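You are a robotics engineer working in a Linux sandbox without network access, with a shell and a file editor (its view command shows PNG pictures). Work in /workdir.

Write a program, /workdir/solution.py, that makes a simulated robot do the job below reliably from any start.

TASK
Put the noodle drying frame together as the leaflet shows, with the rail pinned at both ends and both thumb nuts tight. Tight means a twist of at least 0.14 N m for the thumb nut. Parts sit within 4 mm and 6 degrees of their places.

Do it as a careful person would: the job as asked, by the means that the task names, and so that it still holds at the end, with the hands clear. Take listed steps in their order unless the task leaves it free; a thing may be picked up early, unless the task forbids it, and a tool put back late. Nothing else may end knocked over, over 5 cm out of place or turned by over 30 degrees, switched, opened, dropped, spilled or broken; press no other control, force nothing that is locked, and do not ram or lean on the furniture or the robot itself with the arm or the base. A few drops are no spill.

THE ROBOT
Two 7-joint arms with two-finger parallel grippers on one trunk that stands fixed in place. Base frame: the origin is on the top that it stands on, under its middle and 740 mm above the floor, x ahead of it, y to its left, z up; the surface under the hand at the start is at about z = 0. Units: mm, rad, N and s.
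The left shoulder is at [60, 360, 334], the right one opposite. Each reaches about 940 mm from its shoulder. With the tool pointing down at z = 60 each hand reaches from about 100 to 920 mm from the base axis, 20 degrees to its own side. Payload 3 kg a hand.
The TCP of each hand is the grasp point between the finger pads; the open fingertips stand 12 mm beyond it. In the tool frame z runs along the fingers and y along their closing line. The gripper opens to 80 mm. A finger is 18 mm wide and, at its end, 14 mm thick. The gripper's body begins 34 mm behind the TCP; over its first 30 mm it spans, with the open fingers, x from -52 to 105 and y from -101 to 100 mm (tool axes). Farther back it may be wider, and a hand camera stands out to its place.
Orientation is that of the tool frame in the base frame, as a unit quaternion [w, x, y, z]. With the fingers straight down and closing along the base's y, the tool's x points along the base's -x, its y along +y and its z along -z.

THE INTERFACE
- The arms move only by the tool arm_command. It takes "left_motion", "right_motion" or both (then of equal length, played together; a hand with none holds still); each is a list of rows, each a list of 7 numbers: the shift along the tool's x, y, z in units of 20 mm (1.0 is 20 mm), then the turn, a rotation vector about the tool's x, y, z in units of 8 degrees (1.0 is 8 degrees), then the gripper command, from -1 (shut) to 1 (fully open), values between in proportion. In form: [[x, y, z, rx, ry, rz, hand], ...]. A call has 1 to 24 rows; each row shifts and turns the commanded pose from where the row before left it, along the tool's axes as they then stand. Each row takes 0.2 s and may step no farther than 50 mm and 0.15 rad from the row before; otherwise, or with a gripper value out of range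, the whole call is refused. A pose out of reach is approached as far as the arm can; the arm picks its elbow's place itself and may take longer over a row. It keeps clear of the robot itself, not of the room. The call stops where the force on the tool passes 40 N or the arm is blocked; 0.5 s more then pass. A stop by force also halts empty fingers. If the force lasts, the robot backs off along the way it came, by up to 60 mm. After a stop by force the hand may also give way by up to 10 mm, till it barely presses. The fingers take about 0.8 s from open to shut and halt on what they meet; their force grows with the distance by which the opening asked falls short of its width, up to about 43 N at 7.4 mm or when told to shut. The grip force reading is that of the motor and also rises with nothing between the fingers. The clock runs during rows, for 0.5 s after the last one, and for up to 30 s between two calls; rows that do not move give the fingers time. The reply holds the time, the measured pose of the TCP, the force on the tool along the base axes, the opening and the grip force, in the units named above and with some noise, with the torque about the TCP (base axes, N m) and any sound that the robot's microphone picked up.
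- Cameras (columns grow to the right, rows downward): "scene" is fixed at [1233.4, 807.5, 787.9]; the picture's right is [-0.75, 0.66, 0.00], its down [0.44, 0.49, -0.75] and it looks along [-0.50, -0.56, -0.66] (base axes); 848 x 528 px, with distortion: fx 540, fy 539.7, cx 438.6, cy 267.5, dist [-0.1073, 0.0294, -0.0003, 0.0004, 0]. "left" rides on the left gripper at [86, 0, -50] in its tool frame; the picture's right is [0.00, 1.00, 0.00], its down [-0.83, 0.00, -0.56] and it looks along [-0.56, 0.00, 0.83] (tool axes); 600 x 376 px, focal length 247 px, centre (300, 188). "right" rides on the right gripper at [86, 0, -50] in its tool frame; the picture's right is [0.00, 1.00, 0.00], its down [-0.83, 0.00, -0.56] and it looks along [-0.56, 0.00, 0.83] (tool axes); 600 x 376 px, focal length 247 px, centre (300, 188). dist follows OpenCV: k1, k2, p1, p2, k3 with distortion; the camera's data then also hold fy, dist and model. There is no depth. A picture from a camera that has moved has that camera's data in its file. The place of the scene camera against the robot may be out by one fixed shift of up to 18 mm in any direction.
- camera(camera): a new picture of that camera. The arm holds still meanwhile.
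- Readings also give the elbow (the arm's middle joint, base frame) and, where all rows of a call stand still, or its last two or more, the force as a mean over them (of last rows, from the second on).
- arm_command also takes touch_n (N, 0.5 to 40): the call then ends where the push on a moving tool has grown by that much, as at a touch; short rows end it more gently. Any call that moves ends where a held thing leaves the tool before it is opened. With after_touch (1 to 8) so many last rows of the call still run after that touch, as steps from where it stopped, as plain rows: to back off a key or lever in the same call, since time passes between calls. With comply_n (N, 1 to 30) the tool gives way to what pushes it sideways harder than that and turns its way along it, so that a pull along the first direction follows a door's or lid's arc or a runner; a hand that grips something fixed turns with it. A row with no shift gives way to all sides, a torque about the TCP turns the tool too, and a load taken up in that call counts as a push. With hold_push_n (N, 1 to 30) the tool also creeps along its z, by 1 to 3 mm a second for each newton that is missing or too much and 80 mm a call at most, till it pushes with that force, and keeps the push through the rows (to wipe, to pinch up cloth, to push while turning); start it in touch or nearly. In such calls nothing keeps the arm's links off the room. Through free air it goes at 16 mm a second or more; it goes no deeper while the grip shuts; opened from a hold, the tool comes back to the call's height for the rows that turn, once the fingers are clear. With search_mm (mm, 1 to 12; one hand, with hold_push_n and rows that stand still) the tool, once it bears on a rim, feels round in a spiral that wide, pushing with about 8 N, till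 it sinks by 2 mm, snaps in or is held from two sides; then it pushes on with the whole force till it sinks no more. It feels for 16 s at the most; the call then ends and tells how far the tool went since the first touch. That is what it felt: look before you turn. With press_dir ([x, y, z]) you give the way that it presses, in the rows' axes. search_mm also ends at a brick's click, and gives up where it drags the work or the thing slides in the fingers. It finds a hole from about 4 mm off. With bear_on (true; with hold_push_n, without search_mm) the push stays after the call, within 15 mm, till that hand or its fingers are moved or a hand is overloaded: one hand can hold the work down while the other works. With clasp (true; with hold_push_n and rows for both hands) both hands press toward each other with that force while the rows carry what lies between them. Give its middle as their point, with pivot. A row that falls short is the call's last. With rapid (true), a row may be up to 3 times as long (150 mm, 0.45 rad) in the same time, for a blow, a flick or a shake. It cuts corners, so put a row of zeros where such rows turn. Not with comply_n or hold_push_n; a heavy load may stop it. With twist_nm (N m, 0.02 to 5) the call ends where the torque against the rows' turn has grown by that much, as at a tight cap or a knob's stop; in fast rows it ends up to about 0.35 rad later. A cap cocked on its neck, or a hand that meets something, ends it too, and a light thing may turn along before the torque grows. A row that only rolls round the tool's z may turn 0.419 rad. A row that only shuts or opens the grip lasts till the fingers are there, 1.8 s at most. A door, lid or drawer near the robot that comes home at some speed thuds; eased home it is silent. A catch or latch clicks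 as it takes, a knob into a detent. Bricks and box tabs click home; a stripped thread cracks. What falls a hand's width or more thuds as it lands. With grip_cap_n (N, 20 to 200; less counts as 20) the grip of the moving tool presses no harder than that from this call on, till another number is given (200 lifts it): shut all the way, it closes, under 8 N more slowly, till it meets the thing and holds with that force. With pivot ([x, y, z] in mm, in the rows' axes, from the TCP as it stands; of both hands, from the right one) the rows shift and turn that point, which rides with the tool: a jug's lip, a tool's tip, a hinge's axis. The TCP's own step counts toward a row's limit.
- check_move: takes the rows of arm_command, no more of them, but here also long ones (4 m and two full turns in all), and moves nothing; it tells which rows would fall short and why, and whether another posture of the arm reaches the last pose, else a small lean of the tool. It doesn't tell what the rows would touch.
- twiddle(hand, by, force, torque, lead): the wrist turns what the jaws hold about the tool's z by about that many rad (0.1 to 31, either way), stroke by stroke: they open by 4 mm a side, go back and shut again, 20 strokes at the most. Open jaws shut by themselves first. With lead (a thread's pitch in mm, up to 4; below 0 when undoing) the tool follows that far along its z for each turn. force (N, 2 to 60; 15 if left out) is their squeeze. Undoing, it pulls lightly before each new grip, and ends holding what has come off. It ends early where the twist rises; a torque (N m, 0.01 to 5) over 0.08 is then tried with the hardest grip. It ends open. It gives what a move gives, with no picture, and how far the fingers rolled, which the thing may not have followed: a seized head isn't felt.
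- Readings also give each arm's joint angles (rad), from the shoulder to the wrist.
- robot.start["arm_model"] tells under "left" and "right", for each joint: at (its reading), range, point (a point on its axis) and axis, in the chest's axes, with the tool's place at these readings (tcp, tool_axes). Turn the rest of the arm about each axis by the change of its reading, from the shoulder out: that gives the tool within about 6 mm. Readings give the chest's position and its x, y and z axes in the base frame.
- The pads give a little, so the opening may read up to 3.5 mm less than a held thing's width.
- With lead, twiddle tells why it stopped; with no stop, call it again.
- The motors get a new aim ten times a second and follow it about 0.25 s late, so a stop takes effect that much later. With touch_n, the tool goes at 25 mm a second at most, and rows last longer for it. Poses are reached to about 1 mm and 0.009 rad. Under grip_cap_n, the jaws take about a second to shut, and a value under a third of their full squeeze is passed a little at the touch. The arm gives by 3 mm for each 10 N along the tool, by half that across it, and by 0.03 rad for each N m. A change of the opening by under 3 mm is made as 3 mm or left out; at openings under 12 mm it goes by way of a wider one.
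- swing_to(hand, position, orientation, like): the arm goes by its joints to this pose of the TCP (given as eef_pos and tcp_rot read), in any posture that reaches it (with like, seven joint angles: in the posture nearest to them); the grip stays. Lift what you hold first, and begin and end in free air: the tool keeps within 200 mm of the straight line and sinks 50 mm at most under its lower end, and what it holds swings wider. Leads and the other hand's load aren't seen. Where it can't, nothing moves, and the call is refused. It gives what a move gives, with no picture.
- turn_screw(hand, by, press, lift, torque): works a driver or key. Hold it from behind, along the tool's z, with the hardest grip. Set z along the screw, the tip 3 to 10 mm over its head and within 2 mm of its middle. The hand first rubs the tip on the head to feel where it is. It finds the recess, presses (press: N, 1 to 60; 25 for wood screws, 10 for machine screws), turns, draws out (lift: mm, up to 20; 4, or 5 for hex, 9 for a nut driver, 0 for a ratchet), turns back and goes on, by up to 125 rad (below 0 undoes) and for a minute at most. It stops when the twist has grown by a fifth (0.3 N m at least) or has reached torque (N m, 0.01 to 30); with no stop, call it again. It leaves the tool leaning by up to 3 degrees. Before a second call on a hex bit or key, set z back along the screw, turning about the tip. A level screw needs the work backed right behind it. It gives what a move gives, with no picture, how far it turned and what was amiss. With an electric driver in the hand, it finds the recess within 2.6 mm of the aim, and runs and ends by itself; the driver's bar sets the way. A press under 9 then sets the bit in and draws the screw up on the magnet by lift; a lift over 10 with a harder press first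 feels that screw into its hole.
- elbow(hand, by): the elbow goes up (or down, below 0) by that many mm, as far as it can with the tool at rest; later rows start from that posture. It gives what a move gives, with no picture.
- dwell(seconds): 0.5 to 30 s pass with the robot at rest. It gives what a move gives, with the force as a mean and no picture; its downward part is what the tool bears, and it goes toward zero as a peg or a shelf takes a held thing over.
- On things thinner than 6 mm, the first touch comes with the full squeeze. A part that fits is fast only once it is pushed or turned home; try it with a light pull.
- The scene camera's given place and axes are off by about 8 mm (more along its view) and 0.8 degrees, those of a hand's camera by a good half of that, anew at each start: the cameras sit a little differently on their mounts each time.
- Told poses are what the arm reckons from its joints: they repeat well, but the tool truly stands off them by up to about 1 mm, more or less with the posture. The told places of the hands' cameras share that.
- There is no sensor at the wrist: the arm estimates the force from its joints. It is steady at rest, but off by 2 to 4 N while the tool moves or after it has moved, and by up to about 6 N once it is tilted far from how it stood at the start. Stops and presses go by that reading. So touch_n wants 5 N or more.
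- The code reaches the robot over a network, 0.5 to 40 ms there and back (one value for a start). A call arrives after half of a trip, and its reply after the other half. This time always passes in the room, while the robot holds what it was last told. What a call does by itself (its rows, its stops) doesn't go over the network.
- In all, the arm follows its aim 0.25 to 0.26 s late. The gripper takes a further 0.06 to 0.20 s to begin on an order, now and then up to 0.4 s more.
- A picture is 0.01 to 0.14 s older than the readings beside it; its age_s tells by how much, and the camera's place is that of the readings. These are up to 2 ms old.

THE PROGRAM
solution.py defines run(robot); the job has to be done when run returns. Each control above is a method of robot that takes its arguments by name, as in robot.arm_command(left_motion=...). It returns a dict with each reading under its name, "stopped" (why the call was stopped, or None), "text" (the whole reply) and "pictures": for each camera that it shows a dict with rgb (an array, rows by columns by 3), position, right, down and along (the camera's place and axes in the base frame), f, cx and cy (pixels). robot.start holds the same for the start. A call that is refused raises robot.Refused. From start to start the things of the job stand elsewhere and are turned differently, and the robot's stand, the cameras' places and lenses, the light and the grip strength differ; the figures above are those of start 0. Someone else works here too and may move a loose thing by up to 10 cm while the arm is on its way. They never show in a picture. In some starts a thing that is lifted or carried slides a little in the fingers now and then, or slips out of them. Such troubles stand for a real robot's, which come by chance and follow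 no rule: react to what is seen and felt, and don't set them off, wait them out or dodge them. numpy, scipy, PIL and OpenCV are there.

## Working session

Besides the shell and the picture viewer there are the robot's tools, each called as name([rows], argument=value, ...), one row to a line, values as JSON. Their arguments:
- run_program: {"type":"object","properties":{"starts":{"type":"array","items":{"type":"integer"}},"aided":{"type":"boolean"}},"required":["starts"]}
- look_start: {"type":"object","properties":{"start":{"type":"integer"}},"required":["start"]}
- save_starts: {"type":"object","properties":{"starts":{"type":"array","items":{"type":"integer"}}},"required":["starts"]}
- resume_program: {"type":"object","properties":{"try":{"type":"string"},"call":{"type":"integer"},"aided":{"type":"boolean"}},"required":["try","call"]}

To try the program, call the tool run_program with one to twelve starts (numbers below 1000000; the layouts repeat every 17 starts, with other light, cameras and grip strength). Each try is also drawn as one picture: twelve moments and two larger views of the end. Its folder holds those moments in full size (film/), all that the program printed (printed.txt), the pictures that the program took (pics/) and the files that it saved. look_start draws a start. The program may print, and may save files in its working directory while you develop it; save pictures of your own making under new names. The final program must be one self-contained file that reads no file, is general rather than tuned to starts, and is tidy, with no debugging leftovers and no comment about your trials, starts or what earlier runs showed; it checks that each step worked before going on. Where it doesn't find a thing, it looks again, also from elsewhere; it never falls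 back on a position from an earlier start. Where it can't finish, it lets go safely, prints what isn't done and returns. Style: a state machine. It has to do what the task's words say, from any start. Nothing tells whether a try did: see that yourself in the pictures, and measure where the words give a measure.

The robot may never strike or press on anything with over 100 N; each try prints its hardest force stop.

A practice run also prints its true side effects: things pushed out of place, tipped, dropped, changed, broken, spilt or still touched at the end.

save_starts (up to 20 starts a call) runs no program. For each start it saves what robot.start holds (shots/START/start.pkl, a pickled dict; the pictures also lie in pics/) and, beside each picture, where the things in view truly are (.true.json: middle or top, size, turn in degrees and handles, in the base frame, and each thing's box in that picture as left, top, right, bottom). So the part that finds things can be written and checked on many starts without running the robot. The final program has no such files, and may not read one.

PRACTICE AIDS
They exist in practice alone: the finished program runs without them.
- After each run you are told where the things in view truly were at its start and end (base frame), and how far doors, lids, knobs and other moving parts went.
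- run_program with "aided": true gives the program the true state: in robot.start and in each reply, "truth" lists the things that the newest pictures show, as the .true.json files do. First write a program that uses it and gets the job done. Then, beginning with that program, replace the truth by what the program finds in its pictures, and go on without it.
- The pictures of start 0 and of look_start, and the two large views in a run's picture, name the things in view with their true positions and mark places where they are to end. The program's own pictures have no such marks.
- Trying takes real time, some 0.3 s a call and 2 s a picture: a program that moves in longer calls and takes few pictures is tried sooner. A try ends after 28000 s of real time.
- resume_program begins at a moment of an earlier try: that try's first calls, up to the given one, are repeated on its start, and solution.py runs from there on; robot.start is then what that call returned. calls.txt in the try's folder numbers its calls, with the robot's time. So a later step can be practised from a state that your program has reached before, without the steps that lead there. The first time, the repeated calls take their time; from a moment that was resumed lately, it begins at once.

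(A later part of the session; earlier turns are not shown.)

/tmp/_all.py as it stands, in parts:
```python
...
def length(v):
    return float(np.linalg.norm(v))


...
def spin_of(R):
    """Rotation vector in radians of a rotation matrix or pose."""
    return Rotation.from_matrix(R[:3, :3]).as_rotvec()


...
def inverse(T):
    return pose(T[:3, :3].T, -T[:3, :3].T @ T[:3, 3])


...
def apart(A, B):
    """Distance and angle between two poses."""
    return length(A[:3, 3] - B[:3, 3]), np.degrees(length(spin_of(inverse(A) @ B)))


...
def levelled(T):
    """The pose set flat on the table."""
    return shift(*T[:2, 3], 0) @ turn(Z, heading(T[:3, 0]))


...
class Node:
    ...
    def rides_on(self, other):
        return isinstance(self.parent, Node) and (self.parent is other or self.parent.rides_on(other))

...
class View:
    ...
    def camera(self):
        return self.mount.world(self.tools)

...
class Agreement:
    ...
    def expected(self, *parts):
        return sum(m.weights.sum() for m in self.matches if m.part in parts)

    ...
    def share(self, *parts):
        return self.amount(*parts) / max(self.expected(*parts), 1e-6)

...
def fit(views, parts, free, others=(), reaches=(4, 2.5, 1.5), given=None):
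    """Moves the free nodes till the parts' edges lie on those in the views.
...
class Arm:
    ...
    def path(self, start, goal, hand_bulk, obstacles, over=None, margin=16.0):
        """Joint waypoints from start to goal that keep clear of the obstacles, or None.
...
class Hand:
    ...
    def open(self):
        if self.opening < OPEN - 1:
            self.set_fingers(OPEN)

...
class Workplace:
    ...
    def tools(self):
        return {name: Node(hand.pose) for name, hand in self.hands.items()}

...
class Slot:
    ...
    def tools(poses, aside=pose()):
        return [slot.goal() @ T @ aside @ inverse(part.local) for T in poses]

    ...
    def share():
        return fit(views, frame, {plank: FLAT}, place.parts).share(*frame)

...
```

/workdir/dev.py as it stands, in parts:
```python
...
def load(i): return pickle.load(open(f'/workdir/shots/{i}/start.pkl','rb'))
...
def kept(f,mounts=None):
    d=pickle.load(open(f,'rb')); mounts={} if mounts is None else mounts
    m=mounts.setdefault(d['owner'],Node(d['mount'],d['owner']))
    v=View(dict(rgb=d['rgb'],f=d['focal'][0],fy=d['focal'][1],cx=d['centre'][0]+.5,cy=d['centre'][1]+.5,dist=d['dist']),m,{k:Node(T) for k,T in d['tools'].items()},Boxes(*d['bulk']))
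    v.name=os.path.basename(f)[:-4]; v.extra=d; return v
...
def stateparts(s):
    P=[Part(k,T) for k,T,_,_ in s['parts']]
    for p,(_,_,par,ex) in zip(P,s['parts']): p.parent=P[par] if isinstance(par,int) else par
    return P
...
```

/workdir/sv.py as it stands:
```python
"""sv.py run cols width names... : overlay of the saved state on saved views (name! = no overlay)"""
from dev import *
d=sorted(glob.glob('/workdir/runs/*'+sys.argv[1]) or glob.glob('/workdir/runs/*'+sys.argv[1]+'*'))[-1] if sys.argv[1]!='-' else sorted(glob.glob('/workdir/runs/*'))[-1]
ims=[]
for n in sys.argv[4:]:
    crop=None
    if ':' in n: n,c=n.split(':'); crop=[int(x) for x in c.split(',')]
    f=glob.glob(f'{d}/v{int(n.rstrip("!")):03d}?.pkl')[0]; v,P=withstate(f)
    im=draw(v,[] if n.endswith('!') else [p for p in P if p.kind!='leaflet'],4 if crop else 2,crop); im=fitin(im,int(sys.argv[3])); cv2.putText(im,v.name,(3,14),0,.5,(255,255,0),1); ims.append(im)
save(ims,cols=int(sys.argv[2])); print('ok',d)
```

```bash
cd /workdir && grep -n "^seated\|^PLAN\|TROUBLE\|JUDGE\|^REACH" runs/041_start104/log.txt | cut -c1-175; cat > t3.py <<'E'
from dev import *
for d in sys.argv[1:]:
    s=pickle.load(open(d+'/ck_00.pkl','rb'))['state']
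    print(os.path.basename(d),*[(n,np.r_[(inverse(h['told'])@h['mount'])[:3,3],np.degrees(spin_of(inverse(h['told'])@h['mount']))].round(1).tolist()) for n,h in s['hands'].items()],[p[1][2,3].round(2) for p in s['parts'] if p[0]=='plank'])
E
python3 t3.py runs/041_start10[0-6]; python3 sv.py 041_start104 4 450 1 2 3 4 5 6 7 8 9 10 11
```

```text
122:PLAN nut right 0.31 [746.85 -43.39  -0.  ] [   0.     -0.     16.   -103.24  147.45    0.  ] [ 480. -166.    0.] cpu 57.7
158:PLAN nut left 1.05 [833.6   65.9   -0.01] [  -0.     -0.     18.68 -175.73    0.    -38.96] [444. -58.   0.] cpu 75.9
193:PLAN upright left 0.2 [781.17 448.02   8.02] [  -8.83   -0.     55.   -147.44   -0.02 -103.24] False cpu 95.1
255:seated upright [ 0.83 -0.09  0.91 -0.02 -0.03  0.  ] host [644.   145.92  -1.57   0.04  -0.04  81.73]
258:PLAN upright left 0.18 [781.95 371.58   8.04] [  -8.82   -0.     55.   -147.44   -0.02 -103.24] False cpu 97.9
304:seated upright [-0.5   0.19 -0.38 -0.03 -0.44 -0.26] host [643.72 145.3   -1.76  -0.     0.    81.47]
307:PLAN rail right 2.32 [762.7  148.38   9.99] [-140.     -0.      6.88    0.    160.01    0.02] False cpu 99.4
821:REACH rail right 0.56 [-21.86   0.1    0.03] [-157.     -0.      7.18    0.    155.01    0.02]
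835:seated rail [-0.56  0.13  0.08  0.03 -0.06  0.14] host [649.1  164.83  -0.51   0.01  -0.01  81.85]
838:PLAN pin left 2.44 [818.27 202.28  29.02] [ -0.     9.5   18.48  96.18 -96.18  46.91] False cpu 145.8
892:seated pin [ 0.65 -0.07  0.05 -0.03  1.03 -0.  ] host [-0.63  0.36 98.49 -0.81  0.28  0.13]
895:PLAN pin left 0.21 [851.96 311.08  29.  ] [ -2.91   7.99  17.79 108.61 -76.05  62.71] False cpu 150.3
950:TROUBLE the pin does not sit in the fingers as it should
1005:seated pin [ 0.02 -0.    0.19  0.21 -0.01 -0.  ] host [-0.59  0.12 97.66  0.22  0.07  0.04]
1026:REACH rail left 1.39 [0.6  0.64 0.1 ] [ 157.      0.02    3.8    -0.17 -102.07    0.21]
1040:seated rail [ 0.06 -0.13  0.92 -0.09  0.1  -0.1 ] host [647.64 165.18  -2.34  -0.01   0.02  81.91]
1043:PLAN arm left 0.15 [618.36 631.11  -0.01] [   0.     -0.     15.   -127.28 -127.28    0.  ] False cpu 160.6
1081:seated arm [ 0.1  -0.1   0.74 -0.02  0.27 -0.13] host [115.95   0.06  27.96  -0.38  -0.12  -0.14]
1084:PLAN arm left 0.05 [740.54 521.58  -0.03] [   0.     -0.     15.   -127.28 -127.28   -0.  ] False cpu 162.2
1124:seated arm [ 0.35 -0.39  0.48 -0.22 -0.03 -0.37] host [-115.96    0.02   27.87   -0.17    0.42   -0.35]
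1127:PLAN nut right 0.18 [444. -58.   0.] [  0.     0.    16.   179.32  15.69   0.  ] False cpu 168.3
1171:seated nut [ 0.   -0.1   7.9   0.46 -0.   -0.  ] host [-116.03    0.11   28.39    0.43    0.39   -0.29]
1181:REACH nut right 0.03 [-0.05  0.06  7.13] [  -0.05    0.12   16.    137.56 -115.42    1.37]
1232:REACH arm right 0.08 [ 0.15 -0.55  0.06] [   0.04   -0.02   17.   -127.   -127.      0.19]
1246:seated arm [ 0.07 -0.45  0.35  0.01  0.07 -0.13] host [-116.01   -0.     28.09   -0.23    0.2    -0.11]
1249:PLAN nut left 0.2 [ 480. -166.    0.] [  0.     0.    16.    31.26 177.27   0.  ] False cpu 178.6
1299:seated nut [-0.13 -0.03  7.12 -0.2  -0.29 -0.  ] host [116.23   0.09  27.95  -0.32  -0.06   0.08]
1309:REACH nut left 0.0 [-0.04 -0.09  6.69] [   0.05   -0.07   16.    -75.85 -162.66   -0.53]
1352:TROUBLE no hand can get at the arm in the frame
1378:PLAN rod left 0.68 [ 706.31 -141.92   16.04] [   0.     -0.      9.42    0.   -165.     -0.  ] False cpu 208.5
1418:seated rod [-0.01  0.41  4.46 -0.    0.36  0.19] host [649.11 164.09  -1.25  -0.    -0.01  81.59]
1421:PLAN rod right 0.82 [ 694.05 -270.05   16.03] [ -0.     0.     9.42 178.46  -0.   -23.49] False cpu 220.7
1465:seated rod [-0.    0.27  0.68 -0.    0.19  0.2 ] host [648.37 162.37   0.3   -0.04   0.01  81.63]
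1468:PLAN rod right 0.24 [ 697.96 -225.71   16.05] [  -0.     -0.      7.5  -180.      0.     -0.01] False cpu 230.5
1509:seated rod [-0.    0.11  1.31 -0.    0.08  0.1 ] host [648.45 161.45   1.1   -0.02  -0.01  81.74]
1512:PLAN rod right 0.14 [ 690.39 -309.84   16.03] [ -0.    0.    7.5 180.    0.    0. ] False cpu 238.9
1553:seated rod [-0.   -0.21  0.63  0.    0.29  0.02] host [648.14 160.89   1.22  -0.02   0.01  81.74]
1556:PLAN rod left 1.62 [ 702.12 -183.87   16.05] [  -0.     -0.     10.39    0.   -150.01   -0.  ] False cpu 245.6
1602:seated rod [-0.02  0.73  1.6  -0.    0.38  0.03] host [649.52 164.59   1.16  -0.07   0.03  81.54]
1605:PLAN rod right 0.29 [ 711.14 -100.     16.06] [   0.    -0.     7.5 -180.    -0.     0. ] False cpu 249.4
1649:seated rod [-0.   -0.37  0.67  0.    0.18  0.02] host [648.16 161.15   1.2   -0.04   0.02  81.69]
1687:JUDGE upright 1.0 1.0 | rail 0.5 | pin 0.9 0.9 | arm 0.9 2.1 | nut 0.9 0.9 | rod 0.9 1.4 1.6 0.9 1.7 1.4 t 1424.4 yaw [-1, 0] [0] [0, -1] [0, 0, 0, 0, 0, 0]
041_start100 ('left', [1.0, 0.3, 0.3, -0.1, 0.5, -0.1]) ('right', [1.9, 0.5, 4.6, 0.2, -0.3, -0.1]) [np.float64(-0.02)]
041_start101 ('left', [-2.8, -1.0, -8.0, 0.1, -0.6, -0.2]) ('right', [-2.9, 1.9, -3.3, -0.2, 0.1, -0.6]) [np.float64(-0.07)]
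041_start102 ('left', [-0.4, 5.0, 6.1, 0.6, 0.1, -0.3]) ('right', [0.8, -3.9, 2.7, -0.4, 0.1, 0.2]) [np.float64(-0.12)]
041_start103 ('left', [-1.9, 4.4, -11.4, -0.3, 0.1, -0.0]) ('right', [-2.3, -1.8, 1.6, 0.2, -0.0, -0.1]) [np.float64(-0.07)]
041_start104 ('left', [-0.2, 3.3, -10.5, 0.4, -0.0, 0.0]) ('right', [-0.6, 4.3, 3.1, 0.3, 0.1, 0.4]) [np.float64(-0.11)]
041_start105 ('left', [3.3, -4.4, -1.3, -0.1, -0.1, -0.4]) ('right', [-5.2, -1.3, -6.7, -0.3, -0.0, 0.1]) [np.float64(-0.05)]
041_start106 ('left', [1.3, -2.3, 1.2, -0.7, 0.1, 0.1]) ('right', [4.8, 3.2, -2.4, 0.1, -0.4, -0.2]) [np.float64(-0.14)]
ok /workdir/runs/041_start104
```

View /workdir/v/a.png

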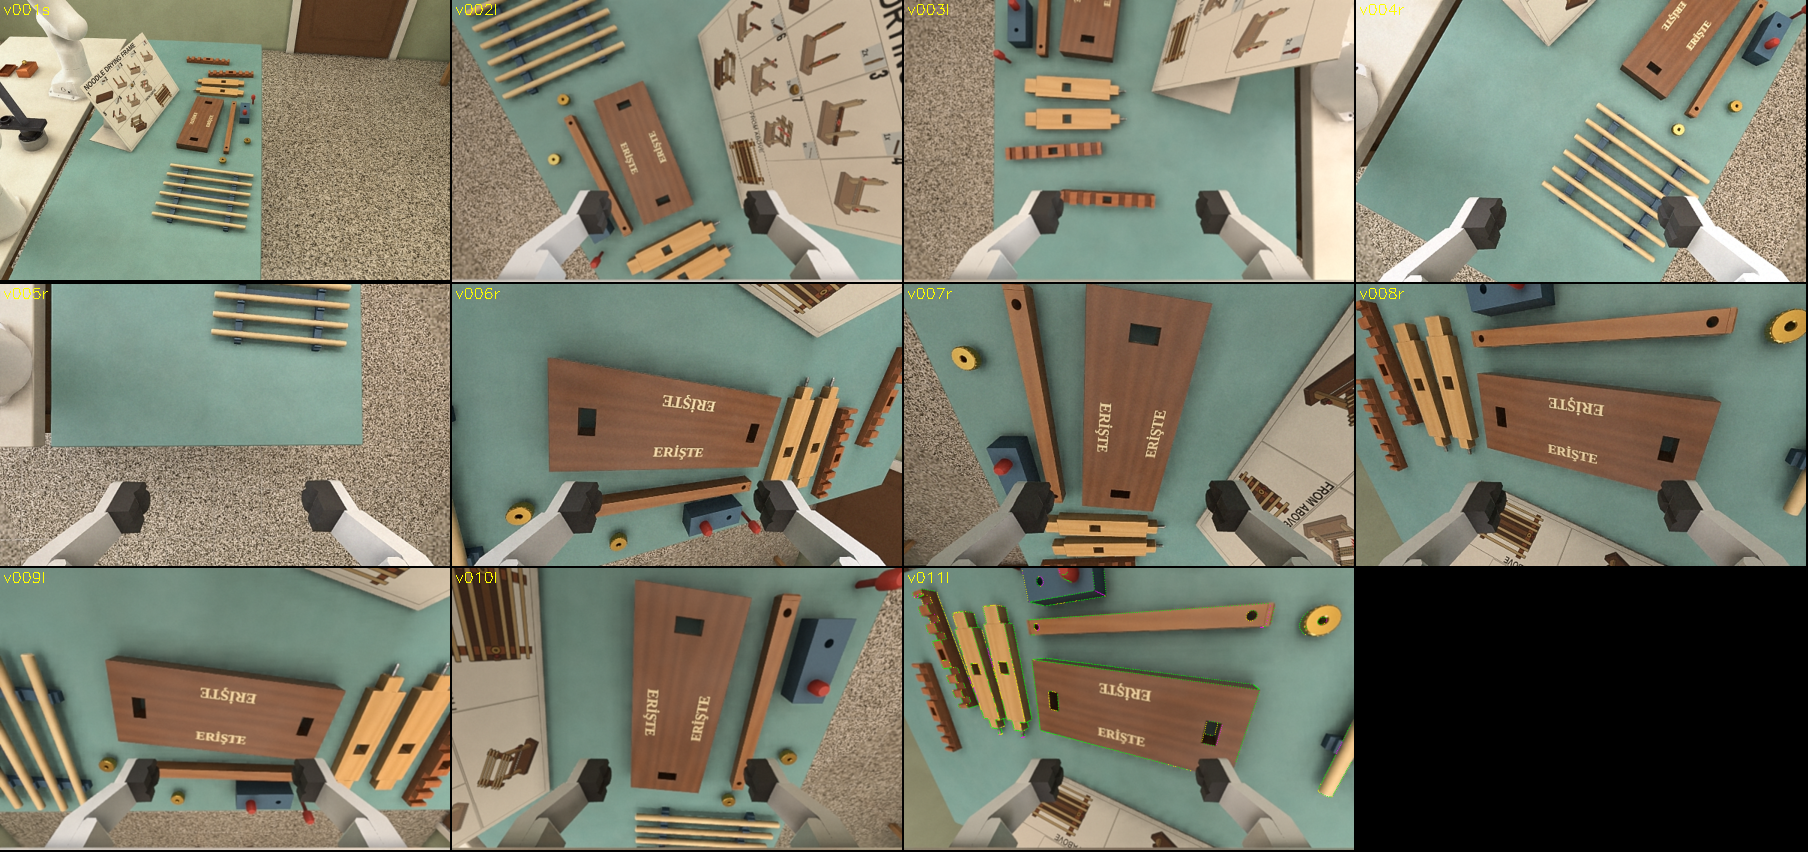

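```bash
cd /workdir && cat > t4.py <<'E'
from dev import *
d=sys.argv[1]
s0=pickle.load(open(d+'/ck_00.pkl','rb'))['state']; P0=[p[1] for p in s0['parts'] if p[0]=='plank'][0]; print('survey',P0[:3,3])
for f in sorted(glob.glob(d+'/v*.pkl'))[:int(sys.argv[2])]:
    v=kept(f); s=v.extra['state']; P=stateparts(s if len(s['parts'])>5 else s0)
    if v.mount.parent is None: continue
    v.mount.local=s0['hands'][v.mount.parent]['mount']
    pl=[p for p in P if p.kind=='plank'][0]; pl.local=P0
    r=fit([v],[pl],{pl:(10,10,10,.05,.05,1)},P,(8,6,4,2.5,1.5))
    if r.expected(pl)>40: print(v.name,'world',(pl.local-P0)[:3,3].round(1),'cam',((pl.local-P0)[:3,3]@v.camera[:3,:3]).round(1),'dist',round(length(v.camera[:3,3]-P0[:3,3])),'look',v.camera[:3,2].round(2),round(r.share(pl),2),round(r.expected(pl)))
E
python3 t4.py runs/041_start104 52; python3 - <<'E'
import json
for t in json.load(open('/workdir/shots/2/pics/000_scene.true.json'))['things']:
    if 'plank' in t['name']: print(t)
E
```

```text
survey [645.12 155.7   -0.11]
v002l world [ 1.5  0.  -0.7] cam [-1.3  0.8  0.7] dist 447 look [-0.   -0.01 -1.  ] 1.0 92
v003l world [ 1.4 -0.7 -1.7] cam [-1.4 -0.6  1.7] dist 566 look [ 0.   -0.01 -1.  ] 0.99 50
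v004r world [ 1.  -0.2  0.6] cam [ 0.8  0.6 -0.6] dist 545 look [ 0.  0. -1.] 1.0 89
v006r world [ 0.  -0.7  0.1] cam [-0.6  0.1 -0.3] dist 267 look [ 0.33  0.33 -0.88] 0.88 149
v007r world [ 0.4 -0.1  0.5] cam [-0.4  0.1 -0.5] dist 267 look [-0.    0.47 -0.88] 1.0 184
v008r world [-0.5  0.2 -0.1] cam [-0.1  0.4  0.3] dist 267 look [-0.32  0.33 -0.89] 0.96 252
v009l world [ 0.5  0.  -0.1] cam [0.  0.4 0.3] dist 280 look [ 0.46  0.   -0.89] 0.98 242
v010l world [ 0.2  0.5 -0.6] cam [ 0.2 -0.7  0.3] dist 281 look [ 0.   -0.46 -0.89] 0.93 197
v011l world [-0.  -0.1 -0.2] cam [ 0.1 -0.   0.1] dist 282 look [-0.32  0.33 -0.89] 0.97 236
v012l world [-0.1 -0.1 -0.8] cam [0.1 0.1 0.8] dist 350 look [ 0. -0. -1.] 1.0 182
v013l world [ 0.2 -0.6  0. ] cam [ 0.6  0.1 -0. ] dist 354 look [ 0.01 -0.   -1.  ] 0.99 76
v016r world [0.7 1.6 0.8] cam [-0.7  1.6 -0.8] dist 426 look [ 0. -0. -1.] 1.0 82
v018l world [-0.  -1.1 -0.6] cam [-0.1  1.1  0.6] dist 438 look [ 0. -0. -1.] 0.98 58
v021r world [-0.2  1.2  0.2] cam [0.6 1.  0.5] dist 310 look [ 0.19  0.52 -0.83] 0.92 128
v036r world [-0.5  0.2 -1.1] cam [ 0.7 -0.5  0.9] dist 297 look [-0.72  0.6  -0.35] 0.74 210
v037l world [-1.1 -8.8 -1.5] cam [-0.1 -6.9  5.7] dist 222 look [-0.07 -0.5  -0.86] 1.0 67
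v038r world [ 0.4  9.1 -2.5] cam [-5.3 -5.   6.1] dist 297 look [-0.72  0.6  -0.35] 0.78 193
v040l world [ 7.2 -6.5 -5.4] cam [-6.   0.2  9.4] dist 247 look [ 0.8  -0.05 -0.59] 0.32 122
v042l world [-0.1  0.6 -0.8] cam [ 0.6 -0.7  0.4] dist 247 look [ 0.81 -0.05 -0.59] 0.35 76
v044l world [-0.3 -4.8 -1.9] cam [-0.4 -2.6  4.4] dist 271 look [-0.09 -0.6  -0.79] 0.62 122
v046r world [-1.   0.4 -1.5] cam [ 1.  -1.   1.2] dist 278 look [ 0.04  0.81 -0.59] 0.65 155
v048r world [-0.5  0.6 -0.7] cam [ 0.5 -0.2  0.9] dist 278 look [ 0.04  0.81 -0.59] 0.59 136
v049l world [ 0.  -7.1 -0.3] cam [-4.  -1.5  5.7] dist 351 look [ 0.38 -0.78 -0.5 ] 0.81 167
v052l world [ 0.  -6.5 -0.7] cam [-3.3 -1.5  5.4] dist 351 look [ 0.38 -0.78 -0.5 ] 0.79 167
{'name': 'frame plank', 'centre': [645.0, 156.0, 14.0], 'size': [300.0, 120.0, 28.0], 'yaw': 82.0, 'tilt': 0, 'foot_top_z': [0.0, 28.0], 'box': [394, 205, 556, 332]}
```

```bash
cd /workdir && sed -n 120,256p runs/041_start104/log.txt | grep -v "camera\|swing" | cut -c1-165
```

```text
SEEK 600 500 [('nut', [833.6, 65.9, -0.01, -0.0, 0.0, 0.0], 0.91), ('arm', [618.36, 631.11, -0.01, 0.0, -0.0, 86.99], 0.78)] []
FETCH nut 1.013392539080926 True
PLAN nut right 0.31 [746.85 -43.39  -0.  ] [   0.     -0.     16.   -103.24  147.45    0.  ] [ 480. -166.    0.] cpu 57.7
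STATE pick
  SWING from [-0.728, -0.333, -0.178, 2.297, -0.065, 1.175, -0.876] like [-0.46 -0.   -0.1   2.02 -0.09  1.12 -0.84] to [ 521. -664.  349.] got [-0.539, 0.002, -0.01
   = v021r
   = v022s
  hole right -1 [0. 0. 1.] 172 0.15
#89 t=159.7 arm_c r [746.9, -43.0, 61.6] F[0.8, 0.4, 0.5] gap 39.0 {'rows': 4} 
#90 t=162.4 arm_c r [746.9, -42.9, 16.5] F[0.7, 0.2, 0.1] gap 39.0 {'touch_n': 15, 'rows': 11} 
#91 t=163.8 arm_c r [746.8, -43.0, 16.4] F[0.7, 0.1, 0.1] gap 24.3 {'rows': 2} 
#92 t=165.1 arm_c r [746.5, -43.0, 71.4] F[0.2, 0.5, -1.2] gap 24.3 {'rows': 4} 
STATE relay
   = v023r
  grip nut 0.92 68
#97 t=173.0 arm_c r [479.9, -166.2, 16.6] F[2.1, -0.6, 1.3] gap 24.3 {'touch_n': 7, 'rows': 14} STOP the force on the tool changed by a
#98 t=174.3 arm_c r [479.9, -166.2, 16.5] F[2.2, -0.7, 1.7] gap 36.5 {'rows': 2} 
#99 t=175.9 arm_c r [479.5, -166.3, 55.6] F[-1.2, 0.3, -2.2] gap 36.5 {'rows': 5} 
#100 t=177.7 arm_c r [479.6, -166.4, 56.2] F[-0.6, -0.3, -1.9] gap 80.0 {'rows': 2} 
   = v024r
   = v025s
STATE choose
FETCH nut 5.860455230998182 True
PLAN nut left 1.05 [833.6   65.9   -0.01] [  -0.     -0.     18.68 -175.73    0.    -38.96] [444. -58.   0.] cpu 75.9
STATE pick
   = v026l
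   = v027s
  hole left -1 [0. 0. 1.] 204 0.13
  hole left -1 [-0. -1. -0.] 206 0.99
#112 t=208.8 arm_c l [833.1, 65.1, 63.8] F[1.6, 0.2, -0.6] gap 38.7 {'rows': 4} 
#113 t=211.5 arm_c l [833.3, 65.8, 18.6] F[0.9, -1.4, -1.0] gap 38.7 {'touch_n': 15, 'rows': 11} 
#114 t=213.1 arm_c l [833.3, 65.8, 18.5] F[0.8, -0.5, -0.8] gap 24.0 {'rows': 2} 
#115 t=214.4 arm_c l [833.0, 65.3, 73.3] F[0.1, -2.1, -0.8] gap 24.0 {'rows': 4} 
STATE relay
   = v028l
  grip nut 0.87 52
#120 t=222.8 arm_c l [445.2, -57.3, 17.7] F[1.4, 0.0, 1.2] gap 23.7 {'touch_n': 7, 'rows': 14} STOP the force on the tool changed by a
#121 t=223.9 arm_c l [445.1, -57.3, 17.6] F[1.5, 0.4, 0.9] gap 36.5 {'rows': 2} 
#122 t=225.4 arm_c l [436.8, -71.3, 54.0] F[1.6, 0.0, 0.8] gap 36.5 {'rows': 5} 
#123 t=226.8 arm_c l [437.0, -71.2, 54.2] F[1.8, 0.2, 0.6] gap 80.0 {'rows': 2} 
   = v029l
   = v030s
STATE choose
PLAN upright left 0.2 [781.17 448.02   8.02] [  -8.83   -0.     55.   -147.44   -0.02 -103.24] False cpu 95.1
STATE pick
   = v031l
   = v032s
  hole left 1 [0. 1. 0.] 233 1.0
#131 t=250.5 arm_c l [723.7, 448.4, 62.4] F[2.1, -0.5, -0.3] gap 60.2 {'rows': 4} 
#132 t=253.2 arm_c l [724.7, 448.2, 18.1] F[0.0, -1.0, -1.7] gap 60.2 {'touch_n': 15, 'rows': 11} 
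#133 t=254.9 arm_c l [724.7, 448.2, 18.0] F[0.2, -1.2, -1.6] gap 45.8 {'rows': 2} 
#134 t=256.3 arm_c l [724.0, 448.0, 72.5] F[1.6, -0.8, -2.8] gap 45.8 {'rows': 4} 
STATE join
   = v033l
  grip upright 0.99 101
   = v034l
  grip upright 0.94 97
  fit plank 1.00/4 upright 0.94/102
  aim inhand [-47.69  -0.57  27.48  -0.   109.8    0.09] host [644.99 155.72   0.01  -0.     0.    82.3 ]
#140 t=262.9 arm_c l [642.2, 33.7, 114.5] F[-0.5, -2.4, -4.9] gap 45.8 {'rows': 8} 
  over [-4.3 -3.8 32.3] [-0.5 -2.4 -4.9]
#141 t=268.2 arm_c l [631.7, 49.5, 101.2] F[0.4, -2.8, -4.8] gap 45.8 {'touch_n': 12, 'rows': 24} 
#142 t=269.2 arm_c l [631.8, 49.7, 98.6] F[0.8, -4.1, -3.7] gap 45.8 {'touch_n': 12, 'rows': 2} 
entered upright False [-0.7 -1.5 16.4] [ 0.8 -4.1 -3.7]
#143 t=270.9 arm_c l [631.5, 50.7, 86.8] F[-0.6, -3.7, -5.1] gap 45.8 {'touch_n': 10, 'rows': 5} STOP the force on the tool changed by a
home [-0.2 -1.2  4.7] [-0.6 -3.7 -5.1]
#144 t=272.6 arm_c l [630.6, 53.5, 123.2] F[-0.2, -5.8, -11.0] gap 45.8 {'rows': 6} 
   = v035l
   = v036r
SLID [-47.94  -0.31  27.79   0.05 110.01  -0.04] [-47.12  -0.6   34.64  -0.11 115.78  -0.06] 0.2816161909481095 0.954651331310545
SHIFTED plank [645.08 155.35  -0.29   0.01   0.01  82.04] [644.25 146.26  -0.26   0.03  -0.02  81.73] 353 407
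  fit plank 0.95/222 upright 0.94/206
  aim inhand [-47.39  -0.65  34.8   -0.16 115.79  -0.07] host [644.25 146.26  -0.26   0.03  -0.02  81.73]
#150 t=282.1 arm_c l [641.2, 25.2, 117.8] F[0.2, -3.8, -4.2] gap 45.8 {'rows': 9} 
  over [-3.3 -4.  32.3] [ 0.2 -3.8 -4.2]
#151 t=287.4 arm_c l [629.5, 41.3, 104.9] F[2.0, -2.8, -4.9] gap 45.8 {'touch_n': 12, 'rows': 24} 
#152 t=288.3 arm_c l [629.6, 41.9, 101.9] F[1.6, -2.2, -6.0] gap 45.8 {'touch_n': 12, 'rows': 2} 
entered upright False [-0.  -1.  16.4] [ 1.6 -2.2 -6. ]
#153 t=290.1 arm_c l [629.1, 41.9, 87.2] F[-0.7, -2.8, -3.2] gap 45.8 {'touch_n': 10, 'rows': 5} STOP the force on the tool changed by a
home [-0.1 -0.7  1.7] [-0.7 -2.8 -3.2]
#154 t=291.2 arm_c l [629.1, 41.9, 87.2] F[-0.6, -2.9, -3.3] gap 55.7 {'rows': 2} 
#155 t=292.8 arm_c l [633.5, 77.1, 105.3] F[0.3, -3.2, -4.4] gap 55.7 {'rows': 5} 
#156 t=293.9 arm_c l [633.5, 77.1, 105.1] F[0.2, -3.2, -4.4] gap 79.7 {'rows': 2} 
   = v037l
   = v038r
   = v039s
  fit plank 0.97/271 upright 0.96/234
seated upright [ 0.83 -0.09  0.91 -0.02 -0.03  0.  ] host [644.   145.92  -1.57   0.04  -0.04  81.73]
STATE choose
```

```bash
cd /workdir && cat > t4.py <<'E'
from dev import *
d=sys.argv[1]
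s0=pickle.load(open(d+'/ck_00.pkl','rb'))['state']
fs=sorted(glob.glob(d+'/v*.pkl')); P0=None
for f in fs[int(sys.argv[2]):int(sys.argv[3])]:
    v=kept(f); s=v.extra['state']; P=stateparts(s)
    if v.mount.parent:   # told pose: from the next picture of another camera
        k=fs.index(f)
        for g in fs[k+1:k+3]:
            e=pickle.load(open(g,'rb'))
            if e['owner']!=v.mount.parent and apart(e['tools'][v.mount.parent],v.tools[v.mount.parent].local)[0]<9:
                v.tools[v.mount.parent].local=e['tools'][v.mount.parent]; break
    pl=[p for p in P if p.kind=='plank'][0]; G=[pl]+[p for p in P if p.rides_on(pl) and p.kind in('upright','arm')]
    pl.local=levelled(pl.local)
    r=fit([v],G,{pl:(6,6,6,.05,.05,1)},P,(6,4,2.5,1.5))
    if r.expected(*G)>140: print(v.name,pl.local[:3,3].round(1),'eye',v.camera[:3,3].round(),'look',v.camera[:3,2].round(2),round(r.share(*G),2),round(r.expected(*G)))
E
python3 t4.py runs/041_start104 34 58; echo; python3 t4.py runs/041_start104 185 301; grep -n -A14 "frame plank" runs/041_start104/printed.txt | head -5
```

```text
v036r [643.8 145.   -0.1] eye [780. -84. 113.] look [-0.72  0.6  -0.35] 0.95 217
v037l [643.7 145.9  -2. ] eye [636.  93. 212.] look [-0.07 -0.5  -0.86] 0.97 167
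v038r [644.  145.6  -1.2] eye [780. -84. 113.] look [-0.72  0.6  -0.35] 0.96 341
v041s [644.6 137.3   5.7] eye [ 818. -892. 1010.] look [-0.03  0.69 -0.73] 0.84 161
v044l [644.  145.2  -2. ] eye [671. 334. 202.] look [-0.09 -0.6  -0.79] 0.95 222
v045s [644.7 138.6   3.7] eye [ 818. -892. 1010.] look [-0.03  0.69 -0.73] 0.89 177
v046r [644.2 146.   -0.5] eye [753. -84.  91.] look [ 0.04  0.81 -0.59] 0.91 249
v048r [643.3 145.7  -0.8] eye [752. -85.  91.] look [ 0.04  0.81 -0.59] 0.87 188
v049l [644.7 146.   -1.9] eye [527. 378. 246.] look [ 0.38 -0.77 -0.5 ] 0.94 422
v051s [644.1 140.1   1.4] eye [ 818. -892. 1010.] look [-0.03  0.69 -0.73] 0.86 163
v052l [644.6 145.9  -1.9] eye [527. 378. 246.] look [ 0.38 -0.78 -0.5 ] 0.93 422
v054s [644.  140.2   1.3] eye [ 818. -892. 1010.] look [-0.03  0.69 -0.73] 0.88 162
v055l [644.7 145.9  -2. ] eye [527. 378. 246.] look [ 0.38 -0.78 -0.5 ] 0.93 422
v057s [644.  140.3   1.2] eye [ 818. -892. 1010.] look [-0.03  0.69 -0.73] 0.87 161
v058l [645.6 149.7  -2.3] eye [527. 378. 246.] look [ 0.38 -0.78 -0.5 ] 0.92 424

v186s [648.8 158.9   2.7] eye [ 818. -892. 1010.] look [-0.03  0.69 -0.73] 0.86 146
v187l [650.2 167.5   2.5] eye [816. 204. 211.] look [-0.   -0.31 -0.95] 0.92 210
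v188l [648.7 165.1  -1.8] eye [670. 319. 275.] look [-0.04 -0.31 -0.95] 0.92 219
v189r [648.9 164.1  -0.4] eye [484. 240. 187.] look [ 0.88  0.32 -0.34] 0.93 326
v190l [648.7 164.3  -1. ] eye [668. 331. 255.] look [-0.03 -0.32 -0.95] 0.92 157
v191r [647.1 163.8  -0.9] eye [483. 240. 187.] look [ 0.88  0.32 -0.34] 0.94 326
v192s [648.3 159.9   1.4] eye [ 818. -892. 1010.] look [-0.03  0.69 -0.73] 0.9 147
v193l [645.8 164.2  -4. ] eye [846. 326. 210.] look [ 0.15 -0.41 -0.9 ] 0.97 140
v194s [648.3 160.4   1. ] eye [ 818. -892. 1010.] look [-0.03  0.69 -0.73] 0.88 146
v195l [646.8 164.3  -3.4] eye [844. 326. 209.] look [ 0.15 -0.41 -0.9 ] 0.93 196
v196l [649.2 165.9  -1.3] eye [618.  -3. 275.] look [ 0.15  0.41 -0.9 ] 0.91 203
v197l [649.2 166.6  -1.1] eye [621.   1. 273.] look [ 0.13  0.39 -0.91] 0.86 203
v198l [649.5 166.6  -0.7] eye [615. -17. 272.] look [ 0.18  0.53 -0.83] 0.88 203
v200l [649.8 163.8  -1.8] eye [674. 332. 441.] look [-0.06 -0.42 -0.91] 0.91 146
v201s [648.3 160.5   0.7] eye [ 818. -892. 1010.] look [-0.03  0.69 -0.73] 0.89 153
v202l [649.7 163.7  -1.7] eye [674. 331. 441.] look [-0.06 -0.42 -0.91] 0.91 147
v203l [649.  164.1  -1.2] eye [604. -37. 265.] look [ 0.29  0.63 -0.72] 0.91 232
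v204r [648.2 165.5  -0.9] eye [788.  20. 251.] look [-0.76 -0.   -0.65] 0.96 255
v205l [649.  163.7  -0.7] eye [592. -53. 227.] look [ 0.28  0.64 -0.71] 0.97 295
v206r [649.2 165.9  -0.6] eye [788.  20. 251.] look [-0.76 -0.   -0.65] 0.94 253
v208l [648.2 165.6  -2.2] eye [676. 359. 256.] look [-0.1  -0.69 -0.72] 0.88 302
v209s [648.5 160.    1.4] eye [ 818. -892. 1010.] look [-0.03  0.69 -0.73] 0.86 150
v210l [647.7 165.1  -2.7] eye [681. 400. 208.] look [-0.1  -0.69 -0.72] 0.98 215
v211s [649.  158.1   3.8] eye [ 818. -892. 1010.] look [-0.03  0.69 -0.73] 0.91 146
v213s [648.9 157.9   4. ] eye [ 818. -892. 1010.] look [-0.03  0.69 -0.73] 0.92 146
v215l [648.7 164.3  -1. ] eye [581. 333. 322.] look [ 0.55 -0.07 -0.83] 0.9 233
v216l [648.7 164.4  -0.9] eye [575. 292. 312.] look [ 0.55 -0.08 -0.83] 0.92 429
v217s [648.7 158.9   2.7] eye [ 818. -892. 1010.] look [-0.03  0.69 -0.73] 0.91 205
v219s [648.7 159.3   2.2] eye [ 818. -892. 1010.] look [-0.03  0.69 -0.73] 0.91 217
v221l [649.  164.9  -0.7] eye [551. 112. 323.] look [ 0.55 -0.1  -0.83] 0.93 366
v222l [648.7 164.4  -0.5] eye [543.  65. 312.] look [ 0.55 -0.09 -0.83] 0.91 455
v223s [648.6 159.2   2.4] eye [ 818. -892. 1010.] look [-0.03  0.69 -0.73] 0.78 200
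v225s [648.3 159.2   2.2] eye [ 818. -892. 1010.] look [-0.03  0.69 -0.73] 0.79 262
v227r [649.5 165.1   0. ] eye [713.  53. 312.] look [-0.55 -0.03 -0.83] 0.95 322
v228r [649.2 165.4   0. ] eye [713.  56. 330.] look [-0.55 -0.03 -0.83] 0.98 408
v229s [650.8 147.9  18.3] eye [ 818. -892. 1010.] look [-0.03  0.69 -0.73] 0.79 207
v230r [649.2 165.4   0.1] eye [715.  54. 349.] look [-0.55 -0.01 -0.83] 0.98 398
v231s [650.4 150.   15.5] eye [ 818. -892. 1010.] look [-0.03  0.69 -0.73] 0.68 209
v232s [648.7 158.8   2.8] eye [ 818. -892. 1010.] look [-0.03  0.69 -0.73] 0.79 207
v233r [646.5 163.3   1. ] eye [549.  48. 290.] look [ 0.56  0.02 -0.83] 0.58 331
v234s [648.6 158.8   2.7] eye [ 818. -892. 1010.] look [-0.03  0.69 -0.73] 0.81 207
v235r [648.2 165.6  -0.5] eye [588. -19. 288.] look [ 0.29  0.48 -0.83] 0.28 469
v236s [649.2 155.8   6.3] eye [ 818. -892. 1010.] look [-0.03  0.69 -0.73] 0.77 185
v237r [655.6 163.7  -0.5] eye [586. -16. 286.] look [ 0.32  0.46 -0.83] 0.96 476
v238s [649.2 156.1   5.8] eye [ 818. -892. 1010.] look [-0.03  0.69 -0.73] 0.76 185
v239r [648.9 164.6   0.3] eye [586. -16. 286.] look [ 0.32  0.46 -0.83] 0.95 473
v240r [648.5 164.4   0.5] eye [552.  64. 319.] look [ 0.56 -0.09 -0.83] 0.98 351
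v241s [648.7 158.5   3. ] eye [ 818. -892. 1010.] look [-0.03  0.69 -0.73] 0.79 208
v242r [648.5 164.8   0.2] eye [551.  62. 305.] look [ 0.55 -0.09 -0.83] 0.98 319
v243s [648.7 158.4   3.1] eye [ 818. -892. 1010.] look [-0.03  0.69 -0.73] 0.77 200
v245s [648.5 158.1   3.4] eye [ 818. -892. 1010.] look [-0.03  0.69 -0.73] 0.79 260
v247l [648.4 164.    0.1] eye [588. 233. 325.] look [ 0.48  0.29 -0.83] 0.87 444
v248l [648.5 163.4   0.2] eye [588. 232. 343.] look [ 0.48  0.29 -0.83] 0.94 427
v249s [648.9 157.1   5. ] eye [ 818. -892. 1010.] look [-0.03  0.69 -0.73] 0.91 261
v250l [648.5 162.9   0.2] eye [587. 230. 359.] look [ 0.48  0.29 -0.83] 0.95 402
v251s [648.8 157.3   4.5] eye [ 818. -892. 1010.] look [-0.03  0.69 -0.73] 0.91 260
v252s [648.3 156.9   4.7] eye [ 818. -892. 1010.] look [-0.03  0.69 -0.73] 0.87 246
v253l [649.3 164.9  -2.2] eye [737. 329. 298.] look [-0.47 -0.31 -0.83] 0.7 502
v254s [648.1 157.1   4.4] eye [ 818. -892. 1010.] look [-0.03  0.69 -0.73] 0.87 246
v255l [649.9 161.3  -0.4] eye [675. 370. 296.] look [-0.06 -0.55 -0.83] 0.16 491
v256s [647.7 159.4   1.4] eye [ 818. -892. 1010.] look [-0.03  0.69 -0.73] 0.88 246
v257l [649.4 160.6  -0.1] eye [679. 368. 297.] look [-0.09 -0.55 -0.83] 0.25 504
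v258s [647.7 159.6   1.4] eye [ 818. -892. 1010.] look [-0.03  0.69 -0.73] 0.87 246
v259l [648.3 160.3   0.7] eye [679. 367. 298.] look [-0.09 -0.55 -0.83] 0.87 512
v260l [649.5 160.   -1.2] eye [709.  13. 442.] look [-0.22  0.36 -0.91] 0.67 311
v261l [650.3 162.3   0.1] eye [749. 284. 443.] look [-0.31 -0.28 -0.91] 0.85 263
v262s [648.7 156.1   5.7] eye [ 818. -892. 1010.] look [-0.03  0.69 -0.73] 0.86 249
v266l [650.7 162.9   2.2] eye [750. 212. 344.] look [-0.05 -0.33 -0.94] 0.29 331
v267l [649.2 164.1  -1.2] eye [750. 212. 344.] look [-0.05 -0.33 -0.94] 0.96 349
v268s [650.9 151.1  16.4] eye [ 818. -892. 1010.] look [-0.03  0.69 -0.73] 0.76 191
v270s [648.5 160.5   1.2] eye [ 818. -892. 1010.] look [-0.03  0.69 -0.73] 0.76 216
v272r [649.  163.7   0.6] eye [668.  69. 286.] look [ 0.11  0.75 -0.66] 1.0 156
v273r [648.6 163.    0. ] eye [667.  59. 291.] look [ 0.11  0.75 -0.66] 0.99 198
v274s [649.3 155.2   6.8] eye [ 818. -892. 1010.] look [-0.03  0.69 -0.73] 0.91 176
v279r [648.6 162.    0.9] eye [606.  89. 313.] look [ 0.08  0.55 -0.83] 0.95 254
v280s [648.7 157.6   4. ] eye [ 818. -892. 1010.] look [-0.03  0.69 -0.73] 0.89 196
v282s [648.1 161.1   0.7] eye [ 818. -892. 1010.] look [-0.03  0.69 -0.73] 0.87 178
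v284r [652.9 170.8  -2.7] eye [576.  91. 313.] look [ 0.08  0.55 -0.83] 0.62 140
v285r [648.6 162.1   0.7] eye [576.  91. 313.] look [ 0.08  0.55 -0.83] 0.97 174
v286s [648.3 158.4   3. ] eye [ 818. -892. 1010.] look [-0.03  0.69 -0.73] 0.9 188
v288s [648.1 163.1  -1.2] eye [ 818. -892. 1010.] look [-0.03  0.69 -0.73] 0.9 141
v290l [649.4 163.9   0.3] eye [716. 198. 360.] look [-0.01 -0.06 -1.  ] 0.95 311
v291l [649.6 164.7   1.1] eye [714. 182. 358.] look [-0.01 -0.07 -1.  ] 0.95 310
v292s [650.3 150.9  13. ] eye [ 818. -892. 1010.] look [-0.03  0.69 -0.73] 0.79 156
v296r [648.7 160.5   5. ] eye [546.  98. 314.] look [ 0.08  0.55 -0.83] 0.95 207
v297r [648.6 162.2   0.7] eye [546.  98. 314.] look [ 0.08  0.55 -0.83] 0.96 186
v298s [648.4 158.6   3. ] eye [ 818. -892. 1010.] look [-0.03  0.69 -0.73] 0.91 183
v299r [648.5 156.4   2.4] eye [615. -69. 401.] look [ 0.09  0.64 -0.77] 0.63 316
v300r [648.  163.6  -0.3] eye [587. 309. 442.] look [ 0.22 -0.36 -0.9 ] 0.95 257
v301s [648.5 158.4   3. ] eye [ 818. -892. 1010.] look [-0.03  0.69 -0.73] 0.82 215
```

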